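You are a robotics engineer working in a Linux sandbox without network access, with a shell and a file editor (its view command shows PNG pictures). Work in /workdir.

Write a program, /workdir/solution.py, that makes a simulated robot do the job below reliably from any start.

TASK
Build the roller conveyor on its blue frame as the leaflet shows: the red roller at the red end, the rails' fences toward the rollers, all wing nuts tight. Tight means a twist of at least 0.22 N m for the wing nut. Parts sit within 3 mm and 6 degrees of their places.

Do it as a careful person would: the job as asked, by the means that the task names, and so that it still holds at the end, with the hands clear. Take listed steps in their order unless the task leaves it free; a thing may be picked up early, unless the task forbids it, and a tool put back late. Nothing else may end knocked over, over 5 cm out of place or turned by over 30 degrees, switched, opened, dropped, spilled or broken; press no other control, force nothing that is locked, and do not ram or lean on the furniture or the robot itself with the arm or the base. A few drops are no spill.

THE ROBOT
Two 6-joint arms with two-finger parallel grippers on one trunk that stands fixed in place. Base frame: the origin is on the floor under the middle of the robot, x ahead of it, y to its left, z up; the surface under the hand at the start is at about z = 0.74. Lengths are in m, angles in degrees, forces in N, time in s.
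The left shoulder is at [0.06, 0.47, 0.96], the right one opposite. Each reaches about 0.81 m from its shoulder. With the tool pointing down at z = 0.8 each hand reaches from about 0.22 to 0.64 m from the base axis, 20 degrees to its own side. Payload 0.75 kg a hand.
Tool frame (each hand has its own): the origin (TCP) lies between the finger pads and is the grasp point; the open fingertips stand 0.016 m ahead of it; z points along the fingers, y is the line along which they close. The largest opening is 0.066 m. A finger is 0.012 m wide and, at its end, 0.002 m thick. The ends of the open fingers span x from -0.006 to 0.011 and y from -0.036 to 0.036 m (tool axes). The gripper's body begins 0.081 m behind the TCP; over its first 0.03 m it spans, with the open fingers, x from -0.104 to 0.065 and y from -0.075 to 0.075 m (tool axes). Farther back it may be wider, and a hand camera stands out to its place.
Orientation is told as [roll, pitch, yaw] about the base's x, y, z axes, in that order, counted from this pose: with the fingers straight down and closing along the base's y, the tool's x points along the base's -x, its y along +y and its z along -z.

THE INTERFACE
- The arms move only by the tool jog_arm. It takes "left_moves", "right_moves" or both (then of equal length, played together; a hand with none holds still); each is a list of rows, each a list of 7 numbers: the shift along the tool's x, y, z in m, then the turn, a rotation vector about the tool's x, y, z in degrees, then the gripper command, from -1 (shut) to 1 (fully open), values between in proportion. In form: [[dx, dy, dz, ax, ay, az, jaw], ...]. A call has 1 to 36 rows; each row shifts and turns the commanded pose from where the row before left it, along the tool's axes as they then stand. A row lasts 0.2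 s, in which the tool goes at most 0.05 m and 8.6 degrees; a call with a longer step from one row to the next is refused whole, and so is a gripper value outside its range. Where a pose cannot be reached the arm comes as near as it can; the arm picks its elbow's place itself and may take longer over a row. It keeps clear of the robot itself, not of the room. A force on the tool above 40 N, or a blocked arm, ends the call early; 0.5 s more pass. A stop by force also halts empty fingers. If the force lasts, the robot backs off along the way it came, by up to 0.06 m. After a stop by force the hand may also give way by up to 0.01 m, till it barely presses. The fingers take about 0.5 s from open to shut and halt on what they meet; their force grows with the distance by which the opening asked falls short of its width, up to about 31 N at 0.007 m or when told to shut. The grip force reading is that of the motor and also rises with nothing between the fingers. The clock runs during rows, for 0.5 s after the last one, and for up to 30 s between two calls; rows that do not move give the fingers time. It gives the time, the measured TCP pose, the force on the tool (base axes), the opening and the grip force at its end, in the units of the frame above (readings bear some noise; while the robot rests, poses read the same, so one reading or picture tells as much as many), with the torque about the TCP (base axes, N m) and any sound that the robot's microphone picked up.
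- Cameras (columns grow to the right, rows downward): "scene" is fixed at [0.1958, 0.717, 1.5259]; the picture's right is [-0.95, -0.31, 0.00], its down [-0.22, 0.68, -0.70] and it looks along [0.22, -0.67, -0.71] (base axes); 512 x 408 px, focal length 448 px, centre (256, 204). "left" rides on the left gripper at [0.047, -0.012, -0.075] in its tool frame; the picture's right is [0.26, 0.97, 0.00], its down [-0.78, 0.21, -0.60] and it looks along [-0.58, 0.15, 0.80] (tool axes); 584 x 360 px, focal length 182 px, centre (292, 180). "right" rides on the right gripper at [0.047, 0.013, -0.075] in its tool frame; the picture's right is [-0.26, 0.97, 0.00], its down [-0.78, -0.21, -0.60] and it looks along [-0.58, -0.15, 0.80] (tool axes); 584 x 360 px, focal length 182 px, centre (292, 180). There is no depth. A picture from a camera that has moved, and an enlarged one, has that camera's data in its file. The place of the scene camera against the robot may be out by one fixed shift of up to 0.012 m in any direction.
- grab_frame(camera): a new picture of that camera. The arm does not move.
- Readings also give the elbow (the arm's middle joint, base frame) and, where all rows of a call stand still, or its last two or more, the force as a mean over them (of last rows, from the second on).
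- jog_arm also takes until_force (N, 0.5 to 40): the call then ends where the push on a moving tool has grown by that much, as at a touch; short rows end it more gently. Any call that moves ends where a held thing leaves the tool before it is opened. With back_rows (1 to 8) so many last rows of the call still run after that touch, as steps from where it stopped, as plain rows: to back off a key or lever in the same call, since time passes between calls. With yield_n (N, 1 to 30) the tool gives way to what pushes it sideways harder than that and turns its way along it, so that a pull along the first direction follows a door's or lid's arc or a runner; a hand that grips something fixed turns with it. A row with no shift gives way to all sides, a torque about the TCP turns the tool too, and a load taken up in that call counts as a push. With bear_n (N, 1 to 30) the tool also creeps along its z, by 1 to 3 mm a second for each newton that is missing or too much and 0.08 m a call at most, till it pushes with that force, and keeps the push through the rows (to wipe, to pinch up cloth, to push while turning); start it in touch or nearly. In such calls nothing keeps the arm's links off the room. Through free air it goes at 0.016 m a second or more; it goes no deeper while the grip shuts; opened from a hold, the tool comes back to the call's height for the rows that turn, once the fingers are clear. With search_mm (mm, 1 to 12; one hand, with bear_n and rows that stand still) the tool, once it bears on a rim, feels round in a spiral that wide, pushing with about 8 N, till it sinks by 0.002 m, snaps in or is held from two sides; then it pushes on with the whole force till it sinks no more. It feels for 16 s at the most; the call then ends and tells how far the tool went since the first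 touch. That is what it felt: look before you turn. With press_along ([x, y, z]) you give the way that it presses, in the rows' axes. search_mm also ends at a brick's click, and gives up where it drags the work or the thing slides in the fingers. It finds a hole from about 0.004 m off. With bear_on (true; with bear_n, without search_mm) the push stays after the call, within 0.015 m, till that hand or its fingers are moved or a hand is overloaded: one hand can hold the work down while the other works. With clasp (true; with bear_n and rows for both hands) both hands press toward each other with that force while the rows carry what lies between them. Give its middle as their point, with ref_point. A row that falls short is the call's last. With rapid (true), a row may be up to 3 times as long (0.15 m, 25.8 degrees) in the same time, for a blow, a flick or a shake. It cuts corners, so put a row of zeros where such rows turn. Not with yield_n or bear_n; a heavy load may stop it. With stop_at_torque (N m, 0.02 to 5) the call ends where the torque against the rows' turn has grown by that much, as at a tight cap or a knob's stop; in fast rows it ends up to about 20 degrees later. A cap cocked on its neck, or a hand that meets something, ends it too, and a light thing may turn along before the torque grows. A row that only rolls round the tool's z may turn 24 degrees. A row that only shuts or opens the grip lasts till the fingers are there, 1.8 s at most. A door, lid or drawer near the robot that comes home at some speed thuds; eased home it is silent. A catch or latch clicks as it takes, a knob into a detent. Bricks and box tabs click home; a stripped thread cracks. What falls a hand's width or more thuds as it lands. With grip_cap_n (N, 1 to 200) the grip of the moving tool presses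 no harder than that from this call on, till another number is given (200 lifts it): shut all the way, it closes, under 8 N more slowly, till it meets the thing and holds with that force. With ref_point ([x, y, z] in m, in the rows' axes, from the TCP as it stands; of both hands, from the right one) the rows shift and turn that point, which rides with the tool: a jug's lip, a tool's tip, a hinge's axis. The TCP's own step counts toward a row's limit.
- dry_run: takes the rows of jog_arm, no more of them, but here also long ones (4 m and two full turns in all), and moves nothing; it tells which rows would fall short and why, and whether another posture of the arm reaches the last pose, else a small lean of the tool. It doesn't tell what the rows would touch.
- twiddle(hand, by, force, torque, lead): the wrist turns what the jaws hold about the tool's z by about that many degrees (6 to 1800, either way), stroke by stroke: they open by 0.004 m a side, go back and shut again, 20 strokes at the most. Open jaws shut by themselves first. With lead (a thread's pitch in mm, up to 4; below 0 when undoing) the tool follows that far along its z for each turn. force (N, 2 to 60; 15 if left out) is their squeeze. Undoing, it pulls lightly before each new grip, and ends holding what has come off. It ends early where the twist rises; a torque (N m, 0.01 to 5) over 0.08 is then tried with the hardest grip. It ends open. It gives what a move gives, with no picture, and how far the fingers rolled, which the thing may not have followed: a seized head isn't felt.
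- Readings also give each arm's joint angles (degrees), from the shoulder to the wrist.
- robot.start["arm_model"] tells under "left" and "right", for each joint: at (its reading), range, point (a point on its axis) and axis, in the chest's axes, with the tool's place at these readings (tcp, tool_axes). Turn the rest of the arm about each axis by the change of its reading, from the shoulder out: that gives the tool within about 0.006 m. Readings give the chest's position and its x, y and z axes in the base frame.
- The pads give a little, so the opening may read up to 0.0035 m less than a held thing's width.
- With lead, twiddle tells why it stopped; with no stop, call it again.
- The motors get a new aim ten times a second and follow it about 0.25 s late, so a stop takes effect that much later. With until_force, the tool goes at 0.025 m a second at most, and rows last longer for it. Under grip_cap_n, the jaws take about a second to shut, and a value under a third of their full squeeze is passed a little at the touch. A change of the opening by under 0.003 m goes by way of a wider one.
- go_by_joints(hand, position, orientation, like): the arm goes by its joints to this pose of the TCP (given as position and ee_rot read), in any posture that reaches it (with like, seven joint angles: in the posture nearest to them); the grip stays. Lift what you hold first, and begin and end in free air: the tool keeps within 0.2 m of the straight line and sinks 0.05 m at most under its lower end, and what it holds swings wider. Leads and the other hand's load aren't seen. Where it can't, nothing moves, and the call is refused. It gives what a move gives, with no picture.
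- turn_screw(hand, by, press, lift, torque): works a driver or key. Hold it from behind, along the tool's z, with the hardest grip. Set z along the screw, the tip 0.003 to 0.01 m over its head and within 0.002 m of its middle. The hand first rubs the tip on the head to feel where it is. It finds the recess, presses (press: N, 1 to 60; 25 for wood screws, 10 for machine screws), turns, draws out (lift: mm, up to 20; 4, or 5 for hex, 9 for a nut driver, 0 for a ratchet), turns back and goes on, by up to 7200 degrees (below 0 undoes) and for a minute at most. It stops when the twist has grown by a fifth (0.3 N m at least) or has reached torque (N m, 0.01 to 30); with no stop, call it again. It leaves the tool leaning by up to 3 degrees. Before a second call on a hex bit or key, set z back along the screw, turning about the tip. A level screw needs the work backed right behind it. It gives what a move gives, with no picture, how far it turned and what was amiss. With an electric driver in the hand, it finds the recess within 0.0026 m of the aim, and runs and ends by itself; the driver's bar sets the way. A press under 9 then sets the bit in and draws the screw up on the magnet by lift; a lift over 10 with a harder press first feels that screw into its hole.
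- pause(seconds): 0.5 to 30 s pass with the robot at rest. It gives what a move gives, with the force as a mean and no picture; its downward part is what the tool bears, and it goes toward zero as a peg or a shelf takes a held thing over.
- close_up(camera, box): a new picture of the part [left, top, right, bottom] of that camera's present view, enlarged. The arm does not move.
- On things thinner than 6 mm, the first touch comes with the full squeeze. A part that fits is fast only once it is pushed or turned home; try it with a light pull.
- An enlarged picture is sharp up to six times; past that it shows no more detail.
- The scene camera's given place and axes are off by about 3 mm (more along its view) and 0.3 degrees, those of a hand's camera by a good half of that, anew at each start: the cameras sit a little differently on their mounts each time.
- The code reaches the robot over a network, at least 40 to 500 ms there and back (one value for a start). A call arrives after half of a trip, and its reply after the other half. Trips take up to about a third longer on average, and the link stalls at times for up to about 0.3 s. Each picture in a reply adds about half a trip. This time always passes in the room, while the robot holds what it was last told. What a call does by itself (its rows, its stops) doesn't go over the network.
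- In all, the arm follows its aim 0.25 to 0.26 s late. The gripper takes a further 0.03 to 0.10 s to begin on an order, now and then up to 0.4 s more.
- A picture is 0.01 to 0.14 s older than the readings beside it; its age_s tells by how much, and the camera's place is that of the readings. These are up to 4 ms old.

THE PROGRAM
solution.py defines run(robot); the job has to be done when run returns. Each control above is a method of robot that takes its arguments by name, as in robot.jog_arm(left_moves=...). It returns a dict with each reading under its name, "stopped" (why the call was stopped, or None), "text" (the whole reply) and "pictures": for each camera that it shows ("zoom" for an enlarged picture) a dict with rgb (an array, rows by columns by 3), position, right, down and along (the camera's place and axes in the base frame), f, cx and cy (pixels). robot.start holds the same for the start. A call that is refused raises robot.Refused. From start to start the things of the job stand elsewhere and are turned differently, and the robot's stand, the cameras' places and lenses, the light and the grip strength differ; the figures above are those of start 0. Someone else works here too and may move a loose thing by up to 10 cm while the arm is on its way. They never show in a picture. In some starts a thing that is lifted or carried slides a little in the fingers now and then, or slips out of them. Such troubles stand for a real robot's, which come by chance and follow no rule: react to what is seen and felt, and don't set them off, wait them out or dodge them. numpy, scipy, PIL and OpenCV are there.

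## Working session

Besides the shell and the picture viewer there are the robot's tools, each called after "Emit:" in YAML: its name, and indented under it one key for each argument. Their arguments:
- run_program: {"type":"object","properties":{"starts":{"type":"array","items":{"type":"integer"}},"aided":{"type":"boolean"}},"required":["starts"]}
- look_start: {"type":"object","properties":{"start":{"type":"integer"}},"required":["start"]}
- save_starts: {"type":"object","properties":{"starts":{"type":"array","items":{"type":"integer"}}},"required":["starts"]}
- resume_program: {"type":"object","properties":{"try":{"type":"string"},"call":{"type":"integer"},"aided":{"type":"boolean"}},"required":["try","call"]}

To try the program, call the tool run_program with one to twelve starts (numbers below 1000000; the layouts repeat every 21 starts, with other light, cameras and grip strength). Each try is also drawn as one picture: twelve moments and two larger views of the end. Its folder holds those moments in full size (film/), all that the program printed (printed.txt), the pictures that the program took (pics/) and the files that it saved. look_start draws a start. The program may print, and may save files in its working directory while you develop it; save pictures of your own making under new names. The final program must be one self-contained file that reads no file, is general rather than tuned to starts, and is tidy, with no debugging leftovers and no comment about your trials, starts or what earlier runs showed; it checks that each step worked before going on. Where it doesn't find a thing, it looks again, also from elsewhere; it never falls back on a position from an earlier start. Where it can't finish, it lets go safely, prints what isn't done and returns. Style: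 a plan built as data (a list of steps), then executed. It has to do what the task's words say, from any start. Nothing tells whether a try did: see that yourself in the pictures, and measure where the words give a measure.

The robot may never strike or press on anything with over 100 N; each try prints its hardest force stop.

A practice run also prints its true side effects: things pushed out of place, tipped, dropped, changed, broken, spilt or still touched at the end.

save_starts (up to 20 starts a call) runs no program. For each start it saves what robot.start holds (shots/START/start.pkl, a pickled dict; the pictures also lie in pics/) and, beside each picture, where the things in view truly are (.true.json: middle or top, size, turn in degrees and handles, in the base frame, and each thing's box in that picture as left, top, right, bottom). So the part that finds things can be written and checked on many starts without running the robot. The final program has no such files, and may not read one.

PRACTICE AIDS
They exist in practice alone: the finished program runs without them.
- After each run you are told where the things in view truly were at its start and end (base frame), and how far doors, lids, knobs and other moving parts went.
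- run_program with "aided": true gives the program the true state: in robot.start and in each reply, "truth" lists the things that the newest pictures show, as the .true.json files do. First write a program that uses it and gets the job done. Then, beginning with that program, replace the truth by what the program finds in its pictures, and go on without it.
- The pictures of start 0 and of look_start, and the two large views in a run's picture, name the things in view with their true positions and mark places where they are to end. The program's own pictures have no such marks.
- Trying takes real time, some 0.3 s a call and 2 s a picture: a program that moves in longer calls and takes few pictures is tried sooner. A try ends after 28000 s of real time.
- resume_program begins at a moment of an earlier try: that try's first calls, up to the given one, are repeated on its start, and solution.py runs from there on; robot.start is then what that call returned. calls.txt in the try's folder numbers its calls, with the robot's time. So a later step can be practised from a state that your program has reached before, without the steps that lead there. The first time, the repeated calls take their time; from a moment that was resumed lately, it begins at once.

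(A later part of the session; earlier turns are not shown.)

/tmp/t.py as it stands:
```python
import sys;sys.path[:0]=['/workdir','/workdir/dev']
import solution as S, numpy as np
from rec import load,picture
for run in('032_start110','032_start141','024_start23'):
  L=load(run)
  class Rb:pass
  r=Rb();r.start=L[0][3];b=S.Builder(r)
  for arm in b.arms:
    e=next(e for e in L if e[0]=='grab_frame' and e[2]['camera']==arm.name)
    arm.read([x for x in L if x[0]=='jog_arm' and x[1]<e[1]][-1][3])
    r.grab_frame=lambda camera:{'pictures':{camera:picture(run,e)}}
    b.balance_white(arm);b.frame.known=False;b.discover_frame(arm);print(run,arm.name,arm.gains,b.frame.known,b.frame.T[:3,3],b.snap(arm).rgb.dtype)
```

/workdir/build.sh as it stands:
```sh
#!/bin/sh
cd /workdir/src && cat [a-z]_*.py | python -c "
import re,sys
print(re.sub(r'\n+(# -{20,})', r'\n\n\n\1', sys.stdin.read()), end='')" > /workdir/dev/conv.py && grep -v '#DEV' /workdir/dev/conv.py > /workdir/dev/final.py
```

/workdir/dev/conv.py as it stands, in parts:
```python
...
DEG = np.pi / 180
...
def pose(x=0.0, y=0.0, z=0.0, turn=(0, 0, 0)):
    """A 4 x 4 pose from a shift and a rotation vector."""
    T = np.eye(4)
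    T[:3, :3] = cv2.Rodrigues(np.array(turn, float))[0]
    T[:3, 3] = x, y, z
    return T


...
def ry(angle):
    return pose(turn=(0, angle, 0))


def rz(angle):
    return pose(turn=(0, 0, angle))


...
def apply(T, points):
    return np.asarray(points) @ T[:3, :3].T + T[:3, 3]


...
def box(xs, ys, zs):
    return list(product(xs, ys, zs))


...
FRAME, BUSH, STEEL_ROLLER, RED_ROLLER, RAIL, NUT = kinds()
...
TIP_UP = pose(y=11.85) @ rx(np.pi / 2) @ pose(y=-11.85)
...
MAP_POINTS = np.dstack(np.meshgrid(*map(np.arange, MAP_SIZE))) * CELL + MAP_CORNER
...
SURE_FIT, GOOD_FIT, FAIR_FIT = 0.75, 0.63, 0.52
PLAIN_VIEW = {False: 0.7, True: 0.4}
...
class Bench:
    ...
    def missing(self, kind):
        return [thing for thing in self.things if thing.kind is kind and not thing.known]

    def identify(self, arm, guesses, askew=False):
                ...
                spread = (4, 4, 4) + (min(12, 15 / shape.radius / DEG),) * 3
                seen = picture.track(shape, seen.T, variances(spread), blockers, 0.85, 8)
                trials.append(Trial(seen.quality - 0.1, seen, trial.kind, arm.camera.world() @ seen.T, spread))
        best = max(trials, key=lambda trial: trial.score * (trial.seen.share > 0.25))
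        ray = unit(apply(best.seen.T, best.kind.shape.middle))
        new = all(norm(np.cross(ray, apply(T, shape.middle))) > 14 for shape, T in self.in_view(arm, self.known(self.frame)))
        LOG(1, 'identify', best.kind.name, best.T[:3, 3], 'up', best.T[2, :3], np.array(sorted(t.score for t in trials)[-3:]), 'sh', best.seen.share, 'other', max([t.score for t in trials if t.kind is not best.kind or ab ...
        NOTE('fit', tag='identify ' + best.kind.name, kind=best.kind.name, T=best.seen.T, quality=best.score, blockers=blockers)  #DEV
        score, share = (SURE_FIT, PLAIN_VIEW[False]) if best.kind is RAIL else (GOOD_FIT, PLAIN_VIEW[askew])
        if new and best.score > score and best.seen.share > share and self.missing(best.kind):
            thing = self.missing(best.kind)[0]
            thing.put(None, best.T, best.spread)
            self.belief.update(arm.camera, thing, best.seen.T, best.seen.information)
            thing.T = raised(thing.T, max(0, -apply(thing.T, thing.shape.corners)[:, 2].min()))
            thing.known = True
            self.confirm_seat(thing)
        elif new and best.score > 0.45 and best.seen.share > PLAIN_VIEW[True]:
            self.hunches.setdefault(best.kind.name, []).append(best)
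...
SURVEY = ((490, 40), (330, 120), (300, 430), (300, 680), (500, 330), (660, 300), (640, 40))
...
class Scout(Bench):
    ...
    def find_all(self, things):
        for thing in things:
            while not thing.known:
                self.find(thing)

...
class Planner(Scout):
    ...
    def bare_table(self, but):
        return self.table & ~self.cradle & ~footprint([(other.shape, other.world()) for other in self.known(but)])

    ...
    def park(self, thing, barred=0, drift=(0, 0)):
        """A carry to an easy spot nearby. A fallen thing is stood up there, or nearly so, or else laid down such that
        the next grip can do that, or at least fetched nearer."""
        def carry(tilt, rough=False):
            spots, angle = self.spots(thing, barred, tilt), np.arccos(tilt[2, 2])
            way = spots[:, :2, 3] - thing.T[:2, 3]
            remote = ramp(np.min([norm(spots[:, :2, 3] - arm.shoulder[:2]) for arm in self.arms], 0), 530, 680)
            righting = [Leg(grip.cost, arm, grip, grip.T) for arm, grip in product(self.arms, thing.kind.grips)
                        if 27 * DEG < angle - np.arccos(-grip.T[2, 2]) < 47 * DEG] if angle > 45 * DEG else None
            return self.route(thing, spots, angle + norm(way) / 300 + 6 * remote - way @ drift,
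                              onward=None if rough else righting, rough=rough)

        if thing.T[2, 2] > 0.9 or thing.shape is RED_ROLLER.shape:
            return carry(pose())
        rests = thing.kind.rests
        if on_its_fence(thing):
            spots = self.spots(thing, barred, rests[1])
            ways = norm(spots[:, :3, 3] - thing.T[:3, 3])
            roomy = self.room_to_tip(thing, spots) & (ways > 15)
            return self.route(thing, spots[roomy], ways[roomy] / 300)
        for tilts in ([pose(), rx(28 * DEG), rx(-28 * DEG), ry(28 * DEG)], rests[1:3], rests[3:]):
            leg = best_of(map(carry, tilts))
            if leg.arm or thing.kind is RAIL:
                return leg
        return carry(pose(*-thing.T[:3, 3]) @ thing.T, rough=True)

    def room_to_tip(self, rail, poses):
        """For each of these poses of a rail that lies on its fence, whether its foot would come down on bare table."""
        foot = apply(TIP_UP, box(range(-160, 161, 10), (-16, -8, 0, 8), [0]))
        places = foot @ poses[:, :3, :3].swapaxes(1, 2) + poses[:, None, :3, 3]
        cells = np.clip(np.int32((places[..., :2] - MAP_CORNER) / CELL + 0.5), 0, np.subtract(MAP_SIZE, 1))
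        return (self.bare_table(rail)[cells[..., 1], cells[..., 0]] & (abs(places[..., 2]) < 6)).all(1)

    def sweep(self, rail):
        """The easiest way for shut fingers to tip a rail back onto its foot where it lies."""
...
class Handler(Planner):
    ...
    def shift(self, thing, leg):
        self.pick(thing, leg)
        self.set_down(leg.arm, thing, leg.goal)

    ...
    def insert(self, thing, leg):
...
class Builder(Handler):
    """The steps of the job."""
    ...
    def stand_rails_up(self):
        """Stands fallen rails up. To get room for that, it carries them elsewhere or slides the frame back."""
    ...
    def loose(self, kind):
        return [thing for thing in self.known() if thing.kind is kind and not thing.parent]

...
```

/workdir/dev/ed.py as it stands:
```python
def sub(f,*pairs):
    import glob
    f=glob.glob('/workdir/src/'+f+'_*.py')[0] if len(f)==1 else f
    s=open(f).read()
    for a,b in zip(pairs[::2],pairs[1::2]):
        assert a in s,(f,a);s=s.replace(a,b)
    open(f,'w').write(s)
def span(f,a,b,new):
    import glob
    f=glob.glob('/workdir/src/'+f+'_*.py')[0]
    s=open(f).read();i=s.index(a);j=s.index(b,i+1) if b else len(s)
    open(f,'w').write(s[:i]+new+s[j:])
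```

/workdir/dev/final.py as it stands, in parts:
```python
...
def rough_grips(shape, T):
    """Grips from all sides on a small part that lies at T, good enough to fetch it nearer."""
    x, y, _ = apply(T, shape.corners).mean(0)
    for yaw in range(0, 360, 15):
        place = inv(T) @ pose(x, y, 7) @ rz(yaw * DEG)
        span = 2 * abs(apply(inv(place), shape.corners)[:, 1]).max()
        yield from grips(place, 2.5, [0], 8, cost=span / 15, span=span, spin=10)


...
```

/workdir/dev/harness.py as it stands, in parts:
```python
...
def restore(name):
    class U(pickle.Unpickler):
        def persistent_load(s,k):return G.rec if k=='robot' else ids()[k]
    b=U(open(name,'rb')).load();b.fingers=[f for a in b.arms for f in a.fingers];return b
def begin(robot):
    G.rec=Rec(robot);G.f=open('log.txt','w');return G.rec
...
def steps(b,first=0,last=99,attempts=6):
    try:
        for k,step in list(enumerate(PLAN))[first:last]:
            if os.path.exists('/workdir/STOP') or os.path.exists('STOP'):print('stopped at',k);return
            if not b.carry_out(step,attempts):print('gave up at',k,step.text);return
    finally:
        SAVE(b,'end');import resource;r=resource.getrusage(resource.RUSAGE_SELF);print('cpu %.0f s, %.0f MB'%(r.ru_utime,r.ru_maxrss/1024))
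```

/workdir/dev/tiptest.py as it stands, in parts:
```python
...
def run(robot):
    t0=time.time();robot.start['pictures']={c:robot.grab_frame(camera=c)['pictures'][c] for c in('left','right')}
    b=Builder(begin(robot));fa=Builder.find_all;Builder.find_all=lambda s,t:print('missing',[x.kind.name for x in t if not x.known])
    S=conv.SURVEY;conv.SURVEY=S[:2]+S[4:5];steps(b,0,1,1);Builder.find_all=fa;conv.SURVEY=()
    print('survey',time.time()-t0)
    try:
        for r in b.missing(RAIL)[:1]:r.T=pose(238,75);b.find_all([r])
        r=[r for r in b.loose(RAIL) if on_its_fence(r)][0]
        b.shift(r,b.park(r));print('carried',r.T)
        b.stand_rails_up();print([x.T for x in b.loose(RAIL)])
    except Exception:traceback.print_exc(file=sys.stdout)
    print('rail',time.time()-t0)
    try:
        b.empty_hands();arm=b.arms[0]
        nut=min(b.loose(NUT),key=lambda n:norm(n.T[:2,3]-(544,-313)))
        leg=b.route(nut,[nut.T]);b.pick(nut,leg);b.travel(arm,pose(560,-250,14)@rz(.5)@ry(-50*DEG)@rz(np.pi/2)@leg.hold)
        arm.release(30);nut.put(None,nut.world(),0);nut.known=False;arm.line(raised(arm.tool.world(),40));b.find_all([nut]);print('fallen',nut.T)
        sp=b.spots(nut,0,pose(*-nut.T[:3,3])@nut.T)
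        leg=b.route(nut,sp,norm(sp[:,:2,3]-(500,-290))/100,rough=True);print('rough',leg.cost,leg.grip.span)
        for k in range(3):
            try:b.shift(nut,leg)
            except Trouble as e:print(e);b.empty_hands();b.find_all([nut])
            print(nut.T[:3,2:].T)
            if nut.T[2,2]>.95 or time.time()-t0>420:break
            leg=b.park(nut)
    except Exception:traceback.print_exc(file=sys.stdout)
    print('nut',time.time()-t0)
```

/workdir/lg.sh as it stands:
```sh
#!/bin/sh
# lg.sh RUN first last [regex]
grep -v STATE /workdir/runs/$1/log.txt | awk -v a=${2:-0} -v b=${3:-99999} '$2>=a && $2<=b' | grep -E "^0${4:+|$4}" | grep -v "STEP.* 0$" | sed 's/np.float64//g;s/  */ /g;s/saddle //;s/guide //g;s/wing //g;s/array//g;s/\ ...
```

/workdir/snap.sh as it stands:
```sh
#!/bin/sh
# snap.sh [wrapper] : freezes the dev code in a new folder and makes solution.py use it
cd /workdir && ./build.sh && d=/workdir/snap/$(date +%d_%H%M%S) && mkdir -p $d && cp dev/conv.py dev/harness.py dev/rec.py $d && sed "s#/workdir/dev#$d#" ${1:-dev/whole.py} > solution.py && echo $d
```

Emit:
resume_program:
  try: "033_start211"
  call: 142

```text
start 211: the program ran to its end; ended at 697 s after 208 calls; force stops 0; side effects: none; picture: runs/035_start211/film.png
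truly, at the start (base frame, m): saddle bush middle [0.359, -0.265, 0.754], turned 86.0 degrees; saddle bush middle [0.629, -0.192, 0.754], turned 131.0 degrees; saddle bush middle [0.43, -0.164, 0.754], turned -80.0 degrees; saddle bush middle [0.348, -0.325, 0.754], turned 165.0 degrees; saddle bush middle [0.379, -0.169, 0.754], turned -108.0 degrees; saddle bush middle [0.618, -0.124, 0.754], turned 152.0 degrees; saddle bush middle [0.702, -0.209, 0.754], turned 168.0 degrees; saddle bush middle [0.441, -0.261, 0.754], turned -57.0 degrees; steel roller middle [0.329, 0.433, 0.775], turned -22.0 degrees; steel roller middle [0.53, 0.353, 0.775], turned -22.0 degrees; steel roller middle [0.463, 0.38, 0.775], turned -22.0 degrees; brake roller middle [0.396, 0.406, 0.775], turned -22.0 degrees; guide rail middle [0.352, 0.059, 0.755], turned -92.0 degrees; guide rail middle [0.283, 0.073, 0.755], turned -92.0 degrees; wing nut middle [0.308, -0.253, 0.75], turned -71.0 degrees; wing nut middle [0.492, -0.153, 0.75], turned -71.0 degrees
truly, at the end (base frame, m): saddle bush middle [0.359, -0.265, 0.754], turned 86.0 degrees; saddle bush middle [0.629, -0.192, 0.754], turned 131.0 degrees; saddle bush middle [0.43, -0.164, 0.754], turned -80.0 degrees; saddle bush middle [0.348, -0.325, 0.754], turned 165.0 degrees; saddle bush middle [0.618, -0.124, 0.754], turned 152.0 degrees; saddle bush middle [0.702, -0.209, 0.754], turned 168.0 degrees; saddle bush middle [0.444, -0.26, 0.754], turned -58.0 degrees; steel roller middle [0.329, 0.433, 0.775], turned -22.0 degrees; steel roller middle [0.53, 0.353, 0.775], turned -22.0 degrees; steel roller middle [0.463, 0.38, 0.775], turned -22.0 degrees; brake roller middle [0.396, 0.406, 0.775], turned -22.0 degrees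; guide rail middle [0.352, 0.059, 0.755], turned -92.0 degrees; guide rail middle [0.291, 0.027, 0.752], turned -90.0 degrees; wing nut middle [0.492, -0.153, 0.75], turned -71.0 degrees; wing nut middle [0.499, -0.28, 0.75], turned -163.0 degrees; wing nut middle [0.681, -0.163, 0.75], turned 36.0 degrees
missing ['guide rail']
cpu 48 s, 196 MB
survey 138.01632046699524
carried [[ -0.     0.    -1.   303.22]
 [  1.     0.    -0.    73.26]
 [  0.    -1.    -0.    11.8 ]
 [  0.     0.     0.     1.  ]]
[array([[  0.04,  -1.  ,  -0.  , 353.48],
       [  1.  ,   0.04,  -0.  ,  55.71],
       [  0.  ,  -0.  ,   1.  ,   0.2 ],
       [  0.  ,   0.  ,   0.  ,   1.  ]]), array([[  0.  ,  -0.  ,  -1.  , 306.14],
       [  1.  ,   0.  ,   0.  ,  23.74],
       [  0.  ,  -1.  ,   0.  ,  11.85],
       [  0.  ,   0.  ,   0.  ,   1.  ]])]
rail 241.18355083465576
fallen [[  -0.89   -0.46   -0.    561.84]
 [   0.46   -0.89    0.   -251.73]
 [  -0.      0.      1.      0.  ]
 [   0.      0.      0.      1.  ]]
rough 1.1755107296722094 16.185910968603014
[[  -0.     -0.      1.  ]
 [ 498.46 -283.99    0.05]]
nut 321.1086790561676
```

```bash
cd /workdir; export OMP_NUM_THREADS=1 OPENBLAS_NUM_THREADS=1; ./lg.sh 035_start211 60 999 'gripped|identify guide'; python - <<'E'
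import sys;sys.path.insert(0,'dev')
from harness import *
b=restore('runs/035_start211/state_0.pkl');r=b.missing(RAIL)[0];r.known=True
r.T=pose(306,24,11.85);r.T[:3,:3]=[[0,0,-1],[1,0,0],[0,-1,0]]
print(r.T@TIP_UP, b.room_to_tip(r,r.T[None]), b.sweep(r).cost)
t=b.bare_table(r)
for y in range(-180,260,30):print('%4d'%y,''.join('.#'[1-v] for v in t[int((y+660)/3),35:110]))
print(MAP_POINTS[0,35,0])
E
```

```text
82 447s identify rail [240 69 0] up [0 0 1] [0.38 0.45 0.46] sh 1.00 other 0 6
83 447s identify rail [240 243 0] up [0 0 1] [0.18 0.19 0.19] sh 0.93 other 0 6
90 464s identify rail [258.58 72.01 11.85] up [0 -1 0] [0.75 0.75 0.75] sh 1.00 other 0.38 12
90 464s pick rail [254 70 12] left cost 0.60 lean 0 w 3 to [303 72 12]
96 484s gripped 3.40 32.50
105 498s pick rail [303 73 12] left cost 0.10 lean 0 w 3 to [306 96 12]
111 508s gripped 3.40 33.30
120 523s pick rail [306 96 12] left cost 0.10 lean 0 w 3 to [306 72 12]
126 533s gripped 3.90 33.30
135 547s pick rail [308 71 12] left cost 0.09 lean 0 w 3 to [306 48 12]
146 564s gripped 3.80 32.90
155 578s pick rail [307 48 12] left cost 0.10 lean 0 w 3 to [306 24 12]
162 589s gripped 3.70 32.40
171 603s pick nut [540 -315 0] right cost 0.05 lean 0 w 16 to [540 -315 0]
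180 625s gripped 15.40 33.20
191 662s pick nut [562 -252 0] right cost 1.18 lean 0 w 8 to [498 -282 0]
197 680s gripped 15.70 33.30
[[  0.    -1.    -0.   317.85]
 [  1.     0.     0.    24.  ]
 [  0.    -0.     1.     0.  ]
 [  0.     0.     0.     1.  ]] [ True] inf
-180 ########........................................######............##.###...
-150 ########...................................................................
-120 ########...................................................................
 -90 #######..............................#########....................#########
 -60 ########.............................#########.........................###.
 -30 ########..............................########.........................###.
   0 #########.............................#########........................###.
  30 ##########............................#########........................###.
  60 ##########.............................#########.......................###.
  90 ###########............................#########.......................###.
 120 .###########............................########.......................###.
 150 ###.########............................#########......................###.
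 180 ####.########...........................#########......................###.
 210 #######......#...........................#########................#########
 240 #######....................................................................
225.0
```

```bash
cd /workdir; python - <<'E'
import sys;sys.path.insert(0,'dev')
from ed import *
sub('h','''    def room_to_tip(self, rail, poses):
        """For each of these poses of a rail that lies on its fence, whether its foot would come down on bare table."""
        foot = apply(TIP_UP, box(range(-160, 161, 10), (-16, -8, 0, 8), [0]))
''','''    def room_to_tip(self, rail, poses, beyond=0):
        """For each of these poses of a rail that lies on its fence, whether its foot would come down on bare table,
        with that much room beyond its middle."""
        foot = box(range(-160, 161, 10), (-16, -8, 0, 8), [0]) + box(range(-30, 31, 10), range(-16 - beyond, 0, 5), [0])
        foot = apply(TIP_UP, foot)
''','self.room_to_tip(thing, spots) &','self.room_to_tip(thing, spots, 30) &')
sub('dev/tiptest.py',"        b.shift(r,b.park(r));print('carried',r.T)\n","",'pose(560,-250,14)@rz(.5)@ry(-50*DEG)','pose(560,-250,35)@rz(.5)@ry(-70*DEG)','S[:2]+S[4:5]','S[1:2]+S[4:5]','>420','>300')
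E
./snap.sh dev/tiptest.py
```

```text
/workdir/snap/23_125944
```

Emit:
resume_program:
  try: "033_start211"
  call: 142

```text
start 211: the program ran to its end; ended at 842 s after 185 calls; force stops 0; side effects: none; picture: runs/036_start211/film.png
truly, at the start (base frame, m): saddle bush middle [0.359, -0.265, 0.754], turned 86.0 degrees; saddle bush middle [0.629, -0.192, 0.754], turned 131.0 degrees; saddle bush middle [0.43, -0.164, 0.754], turned -80.0 degrees; saddle bush middle [0.348, -0.325, 0.754], turned 165.0 degrees; saddle bush middle [0.379, -0.169, 0.754], turned -108.0 degrees; saddle bush middle [0.618, -0.124, 0.754], turned 152.0 degrees; saddle bush middle [0.702, -0.209, 0.754], turned 168.0 degrees; saddle bush middle [0.441, -0.261, 0.754], turned -57.0 degrees; steel roller middle [0.329, 0.433, 0.775], turned -22.0 degrees; steel roller middle [0.53, 0.353, 0.775], turned -22.0 degrees; steel roller middle [0.463, 0.38, 0.775], turned -22.0 degrees; brake roller middle [0.396, 0.406, 0.775], turned -22.0 degrees; guide rail middle [0.352, 0.059, 0.755], turned -92.0 degrees; guide rail middle [0.283, 0.073, 0.755], turned -92.0 degrees; wing nut middle [0.308, -0.253, 0.75], turned -71.0 degrees; wing nut middle [0.492, -0.153, 0.75], turned -71.0 degrees
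truly, at the end (base frame, m): saddle bush middle [0.359, -0.265, 0.754], turned 86.0 degrees; saddle bush middle [0.629, -0.192, 0.754], turned 131.0 degrees; saddle bush middle [0.43, -0.164, 0.754], turned -80.0 degrees; saddle bush middle [0.348, -0.325, 0.754], turned 165.0 degrees; saddle bush middle [0.379, -0.169, 0.754], turned -108.0 degrees; saddle bush middle [0.618, -0.124, 0.754], turned 152.0 degrees; saddle bush middle [0.702, -0.209, 0.754], turned 168.0 degrees; saddle bush middle [0.45, -0.249, 0.754], turned -65.0 degrees; steel roller middle [0.329, 0.433, 0.775], turned -22.0 degrees; steel roller middle [0.53, 0.353, 0.775], turned -22.0 degrees; steel roller middle [0.463, 0.38, 0.775], turned -22.0 degrees; brake roller middle [0.396, 0.406, 0.775], turned -22.0 degrees; guide rail middle [0.352, 0.059, 0.755], turned -92.0 degrees; guide rail middle [0.238, 0.075, 0.752], turned -93.0 degrees; wing nut middle [0.492, -0.153, 0.75], turned -71.0 degrees; wing nut middle [0.496, -0.273, 0.748], turned 31.0 degrees
missing ['guide rail']
cpu 38 s, 194 MB
survey 155.4444398880005
Traceback (most recent call last):
  File "solution.py", line 10, in run
    for r in b.missing(RAIL)[:1]:r.T=pose(238,75);b.find_all([r])
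                                                  ~~~~~~~~~~^^^^^
  File "/workdir/snap/23_125944/conv.py", line 1221, in find_all
    self.find(thing)
    ~~~~~~~~~^^^^^^^
  File "/workdir/snap/23_125944/conv.py", line 1254, in find
    raise NotFound(f"a {thing.kind.name} is not found")
conv.NotFound: a guide rail is not found
rail 577.5293102264404
fallen [[  -0.95    0.17    0.25  615.66]
 [   0.3     0.53    0.79 -243.77]
 [  -0.      0.83   -0.56   12.56]
 [   0.      0.      0.      1.  ]]
rough 3.2977801399434306 24.2566367256155
the wing nut is not where it was thought to be
[[  -0.5     0.86   -0.04]
 [ 500.37 -285.2     8.38]]
nut 703.4435293674469
```

```bash
cd /workdir; ./lg.sh 036_start211 50 999 'gripped|identify guide|see wing'
```

```text
63 420s identify rail [240 66 0] up [0 0 1] [0.37 0.41 0.43] sh 0.97 other 0 6
64 420s identify rail [240 240 0] up [0 0 1] [0.18 0.19 0.19] sh 0.93 other 0 6
75 443s identify rail [258.6 72.01 11.85] up [0 -1 0] [0.74 0.75 0.75] sh 1.00 other 0.33 12
78 456s identify rail [234.38 19.33 0.97] up [0 -0.07 1 ] [0.73 0.73 0.73] sh 0.55 other 0.69 12
79 456s identify rail [258 186 0] up [0 0 1] [0.29 0.36 0.37] sh 1.00 other 0.25 12
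80 456s identify rail [246.81 -31.59 11.59] up [-0.07 -0.99 0.12] [0.39 0.39 0.39] sh 0.41 other 0.24 12
83 480s identify rail [252 129 0] up [0 0 1] [0.45 0.45 0.48] sh 0.81 other 0.33 12
84 480s identify rail [250.68 15.49 11.85] up [0 -1 0] [0.29 0.3 0.31] sh 0.68 other 0.29 12
85 480s identify rail [223.28 -45.86 11.85] up [0 -1 0] [0.28 0.28 0.28] sh 0.85 other 0.27 12
88 505s identify rail [243 135 0] up [0 0 1] [0.85 0.85 0.85] sh 0.66 other 0.66 12
89 505s identify rail [233.38 190.83 12.64] up [-0 -1 0.08] [0.29 0.29 0.31] sh 0.52 other 0.29 12
90 505s identify rail [233.56 207.18 11.85] up [0 -1 0] [0.55 0.56 0.56] sh 0.44 other 0.46 12
93 524s identify rail [243.14 165.42 4.65] up [-0.05 -0.11 0.99] [0.72 0.8 0.82] sh 0.52 other 0.57 12
94 524s identify rail [246 -3 0] up [0 0 1] [0.85 0.85 0.85] sh 0.53 other 0.52 12
95 524s identify rail [245.27 186.18 7.51] up [-0.04 -0.11 0.99] [0.17 0.18 0.26] sh 0.57 other 0.18 12
98 544s identify rail [258.48 72.36 11.85] up [0 -1 0] [0.73 0.75 0.75] sh 1.00 other 0.40 12
99 544s identify rail [288.64 206.91 11.85] up [-0 1 0] [0.24 0.24 0.26] sh 0.98 other 0.24 12
102 563s identify rail [236.51 11.56 3.82] up [0.04 -0.1 0.99] [0.73 0.73 0.73] sh 0.69 other 0.70 12
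103 563s identify rail [234.01 184.33 9.39] up [0.05 -1 0.05] [0.36 0.37 0.4 ] sh 1.00 other 0.37 12
104 563s identify rail [220.92 -73.92 11.85] up [-0 1 0] [0.43 0.43 0.44] sh 0.51 other 0.32 12
107 584s identify rail [265.06 98.5 11.85] up [-0 1 0] [0.6 0.6 0.6] sh 0.94 other 0.44 12
108 584s identify rail [270.98 -64.15 11.85] up [-0 1 0] [0.26 0.29 0.32] sh 0.50 other 0.18 12
109 584s identify rail [288 225 0] up [0 0 1] [0.23 0.23 0.24] sh 0.72 other 0.23 12
112 610s identify rail [254.88 81.44 11.85] up [0 -1 0] [0.99 0.99 0.99] sh 0.60 other 0.42 12
113 610s identify rail [267 132 0] up [0 0 1] [0.18 0.18 0.2 ] sh 0.50 other 0.15 12
114 610s identify rail [230.43 135.25 11.85] up [-0 1 0] [0.48 0.49 0.49] sh 0.37 other 0.38 12
117 627s identify rail [240.85 128.16 3.94] up [-0.06 -0.03 1 ] [0.82 0.82 0.82] sh 0.47 other 0.41 12
118 627s identify rail [249.15 -64.99 11.85] up [0 -1 0] [0.48 0.51 0.51] sh 0.61 other 0.33 12
119 627s identify rail [270 162 0] up [0 0 1] [0.27 0.29 0.3 ] sh 0.50 other 0.19 12
122 646s identify rail [258.36 75 11.85] up [0 -1 0] [0.73 0.73 0.73] sh 1.00 other 0.22 12
125 658s identify rail [234 15 0] up [0 0 1] [0.83 0.84 0.84] sh 0.53 other 0.59 12
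126 658s identify rail [270.15 -27.1 11.85] up [0 -1 0] [0.47 0.51 0.53] sh 0.42 other 0.23 12
127 658s identify rail [246.83 194.44 11.85] up [0 -1 0] [0.33 0.37 0.44] sh 1.00 other 0.26 12
130 678s identify rail [255 132 0] up [0 0 1] [0.39 0.46 0.46] sh 1.00 other 0.32 12
131 678s identify rail [237 -42 0] up [0 0 1] [0.29 0.3 0.3 ] sh 0.96 other 0.30 12
132 678s identify rail [253.71 14.38 11.85] up [0 -1 0] [0.24 0.24 0.3 ] sh 0.68 other 0.24 12
135 705s identify rail [257.79 139.63 11.85] up [0 -1 0] [0.73 0.73 0.73] sh 0.65 other 0.50 12
136 705s identify rail [270 192 0] up [0 0 1] [0.16 0.18 0.18] sh 0.53 other 0.16 12
137 705s identify rail [219 204 0] up [0 0 1] [0.52 0.53 0.54] sh 0.48 other 0.52 12
140 724s identify rail [234.47 160.65 11.85] up [0 -1 0] [0.52 0.52 0.62] sh 0.56 other 0.36 12
141 724s identify rail [222.31 -15.76 11.85] up [0 -1 0] [0.5 0.5 0.5] sh 0.53 other 0.28 12
142 724s identify rail [239.74 189.14 11.85] up [-0 1 0] [0.22 0.23 0.24] sh 0.45 other 0.17 12
142 724s pick nut [541 -316 0] right cost 0.05 lean 0 w 16 to [541 -316 0]
145 750s see nut q 0.85 sh 1.00 chi 3 [-0.5 -2.3 0.3] [0.1 0 0.4]
149 756s see nut q 0.91 sh 1.00 chi 0 [0.1 0.2 -0.1] [-0 -0 -0]
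150 758s gripped 15.60 32.90
152 760s see nut q 0.77 sh 0.93 chi 0 [-0.1 0.2 -0.5] [0.1 -0 0.1]
161 795s pick nut [616 -244 13] right cost 3.30 lean 15 w 8 to [498 -282 13]
163 806s see nut q 0.55 sh 1.00 chi 1 [-0.1 0.3 1 ] [-0 0.2 -0.1]
166 810s see nut q 0.66 sh 1.00 chi 1 [0.3 -0.4 -0.1] [-0 -0 -0]
170 817s gripped 9.90 32.40
172 819s see nut q 0.26 sh 0.71 chi 1 [-0.4 0.4 -0.2] [-0.3 0 7.9]
172 819s see nut q 0.48 sh 0.71 chi 2 [-0.2 0.6 0.6] [-2.5 -3.7 8.3]
174 825s see nut q 0.34 sh 0.67 chi 2 [-2.5 0.4 -1.7] [-0.5 -1 -0.1]
174 825s see nut q 0.58 sh 0.71 chi 2 [1.7 2.3 -1.9] [-7.9 -5.6 -0.1]
179 834s see nut q 0.35 sh 0.98 chi 0 [1.5 -0.1 -0.1] [-0 0.1 -0.1]
179 834s see nut q 0.35 sh 0.98 chi 0 [1.4 -0.6 0.1] [-0.2 0.5 -0.5]
```

```bash
cd /workdir; python - <<'E'
import sys;sys.path.insert(0,'dev')
from ed import *
sub('f','''        score, share = (SURE_FIT, PLAIN_VIEW[False]) if best.kind is RAIL else (GOOD_FIT, PLAIN_VIEW[askew])
''','''        score, share = GOOD_FIT, PLAIN_VIEW[askew]
        if best.kind is RAIL:
            plainly_fallen = best.T[2, 1] < -0.8 and best.seen.share > 0.95
            score, share = GOOD_FIT if plainly_fallen else SURE_FIT, PLAIN_VIEW[False]
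''')
E
cat > dev/tiptest.py <<'E'
import sys;sys.path.insert(0,'/workdir/dev')
from harness import *
import itertools
def run(robot):
    t0=time.time();robot.start['pictures']={c:robot.grab_frame(camera=c)['pictures'][c] for c in('left','right')}
    b=Builder(begin(robot));fa=Builder.find_all;Builder.find_all=lambda s,t:0;b.arms=b.arms[1:];b.things=b.things[:3]
    lo=Builder.lookouts;Builder.lookouts=lambda s,t:itertools.islice(lo(s,t),3)
    conv.SURVEY=conv.SURVEY[:2];steps(b,0,1,1);Builder.find_all=fa
    for r in b.missing(RAIL)[:1]:r.T=pose(238,75);b.find_all([r])
    b.stand_rails_up();print([x.T[:3,2:].T for x in b.loose(RAIL)],time.time()-t0)
E
./snap.sh dev/tiptest.py
```

```text
/workdir/snap/23_131243
```

Emit:
resume_program:
  try: "033_start211"
  call: 142

```text
start 211: the program ran to its end; ended at 373 s after 36 calls; force stops 0; side effects: none; picture: runs/037_start211/film.png
truly, at the start (base frame, m): saddle bush middle [0.359, -0.265, 0.754], turned 86.0 degrees; saddle bush middle [0.629, -0.192, 0.754], turned 131.0 degrees; saddle bush middle [0.43, -0.164, 0.754], turned -80.0 degrees; saddle bush middle [0.348, -0.325, 0.754], turned 165.0 degrees; saddle bush middle [0.379, -0.169, 0.754], turned -108.0 degrees; saddle bush middle [0.618, -0.124, 0.754], turned 152.0 degrees; saddle bush middle [0.702, -0.209, 0.754], turned 168.0 degrees; saddle bush middle [0.441, -0.261, 0.754], turned -57.0 degrees; steel roller middle [0.329, 0.433, 0.775], turned -22.0 degrees; steel roller middle [0.53, 0.353, 0.775], turned -22.0 degrees; steel roller middle [0.463, 0.38, 0.775], turned -22.0 degrees; brake roller middle [0.396, 0.406, 0.775], turned -22.0 degrees; guide rail middle [0.352, 0.059, 0.755], turned -92.0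 degrees; guide rail middle [0.283, 0.073, 0.755], turned -92.0 degrees; wing nut middle [0.308, -0.253, 0.75], turned -71.0 degrees; wing nut middle [0.492, -0.153, 0.75], turned -71.0 degrees
truly, at the end (base frame, m): saddle bush middle [0.359, -0.265, 0.754], turned 86.0 degrees; saddle bush middle [0.629, -0.192, 0.754], turned 131.0 degrees; saddle bush middle [0.43, -0.164, 0.754], turned -80.0 degrees; saddle bush middle [0.348, -0.325, 0.754], turned 165.0 degrees; saddle bush middle [0.379, -0.169, 0.754], turned -108.0 degrees; saddle bush middle [0.618, -0.124, 0.754], turned 152.0 degrees; saddle bush middle [0.702, -0.209, 0.754], turned 168.0 degrees; saddle bush middle [0.441, -0.261, 0.754], turned -57.0 degrees; steel roller middle [0.329, 0.433, 0.775], turned -22.0 degrees; steel roller middle [0.53, 0.353, 0.775], turned -22.0 degrees; steel roller middle [0.463, 0.38, 0.775], turned -22.0 degrees; brake roller middle [0.396, 0.406, 0.775], turned -22.0 degrees; guide rail middle [0.352, 0.059, 0.755], turned -92.0 degrees; guide rail middle [0.266, 0.074, 0.755], turned -93.0 degrees; wing nut middle [0.308, -0.253, 0.75], turned -71.0 degrees; wing nut middle [0.492, -0.153, 0.75], turned -71.0 degrees
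cpu 5 s, 191 MB
[array([[ -0.  ,   0.  ,   1.  ],
       [354.56,  57.14,   0.07]]), array([[ -0.  ,   0.  ,   1.  ],
       [268.22,  72.6 ,   0.06]])] 73.06802010536194
```

```bash
cd /workdir; ./lg.sh 037_start211 15 999 'gripped|identify guide|see guide'; cp dev/final.py solution.py
```

```text
18 336s identify rail [351 63 0] up [0 0 1] [0.92 0.92 0.93] sh 1.00 other 0 6
19 336s identify rail [240 69 0] up [0 0 1] [0.37 0.38 0.38] sh 0.97 other 0 6
20 336s identify rail [240 243 0] up [0 0 1] [0.2 0.21 0.22] sh 0.76 other 0 6
23 344s identify rail [258.59 71.3 11.85] up [0 -1 0] [0.76 0.76 0.76] sh 1.00 other 0.37 12
23 344s tip [255.11 72.69 11.88] 0.02
25 354s see rail q 0.88 sh 0.22 chi 0 [0 -0.2 -0 ] [0 -0 -0]
27 357s see rail q 0.88 sh 0.15 chi 0 [-0 -0 0.2] [-0 0 -0]
34 371s identify rail [267 81 0] up [0 0 1] [0.96 0.96 0.96] sh 1.00 other 0.49 12
```

```bash
cd /workdir; export OMP_NUM_THREADS=1 OPENBLAS_NUM_THREADS=1; python - <<'E'
import sys;sys.path.insert(0,'dev')
from ed import *
sub('b','''    x, y, _ = apply(T, shape.corners).mean(0)
''','''    corners = apply(T, shape.corners)
''','pose(x, y, 7) @','pose(*corners[:, :2].mean(0), corners[:, 2].min() + 7) @')
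E
./build.sh && cp dev/final.py solution.py && cp dev/final.py snap/final_C.py; (timeout 50 python dev/dry.py 0 > /tmp/d1.txt 2>&1 & timeout 25 python dev/n202.py nut > /tmp/d2.txt 2>&1; python /tmp/t.py | head -2; wait); cat /tmp/d1.txt /tmp/d2.txt; grep -c 'LOG\|DEV\|NOTE(\|SAVE\|open(' solution.py; head -30 solution.py
```

```text
032_start110 right [0.94321185 1.         1.02401869] True [ 5.08141868e+02 -2.97507968e+01 -3.75750135e-04] float32
032_start110 left [0.74723912 1.         1.15022826] True [ 5.05448915e+02 -2.66331453e+01 -6.75909946e-04] float32
0 17s  raL0* raL0* <-64 c0.0/0 c0.1/0> buR0 buR20 buR10 buR20* buL20 buR25 buR20* buL10 buR10* buL10 buR10* buL10 nuR5* nuL5* nuR5* nuL5* roL0/10 roL0 roL0 roL15/18 raL15 raL0 nuL0 nuL0 <-80 c0.4/0 c0.4/0> nuR0 nuR0 <129 c0.7/10 c0.3/0> ctr[0.5, 0.5, 0.1, 0.0]
2s  | r c7.4 w8/23 lean 30/30 up -0.56 at [ 534. -372.] | r c7.3 w11/11 lean 35/5 up 0.00 at [ 516. -372.] | r c4.6 w9/9 lean 20/43 up 0.88 at [ 516. -372.]
1s  | r c10.2 w11/11 lean 35/35 up 0.00 at [ 516. -336.] | r c4.6 w9/9 lean 33/34 up 0.88 at [ 516. -336.]
8s  | r c8.2 w8/38 lean 30/30 up -0.56 at [ 516. -318.] | r c7.6 w38/38 lean 1/1 up -0.56 at [ 516. -318.] | r c7.3 w11/11 lean 35/5 up 0.00 at [ 516. -336.] | r c4.6 w9/9 lean 33/34 up 0.88 at [ 516. -336.]
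3s  | r c8.1 w8/43 lean 30/30 up 0.00 at [ 516. -318.] | r c5.9 w11/11 lean 0/0 up 0.00 at [ 516. -318.] | r c4.6 w9/9 lean 33/34 up 0.88 at [ 516. -318.]
2s  | r c8.0 w11/11 lean 35/5 up 0.00 at [ 534. -390.] | r c4.6 w9/9 lean 33/34 up 0.88 at [ 534. -372.]
0
"""Builds the roller conveyor on its blue frame with two arms and their hand cameras.

Lengths are in mm and angles in radians. Places are in the base frame, with z = 0 on the table.
"""
from collections import namedtuple
from itertools import product

import cv2
import numpy as np
from scipy.spatial import ConvexHull
from scipy.spatial.transform import Rotation

DEG = np.pi / 180
TABLE_Z = 740.0
UP = np.array([0.0, 0.0, 1.0])


class Trouble(Exception):
    """Something did not work out; the step that met it may be tried again."""


class NotFound(Trouble):
    """A search of the whole bench has not turned a thing up."""


# ---------------------------------------------------------------- poses

def pose(x=0.0, y=0.0, z=0.0, turn=(0, 0, 0)):
    """A 4 x 4 pose from a shift and a rotation vector."""
    T = np.eye(4)
```

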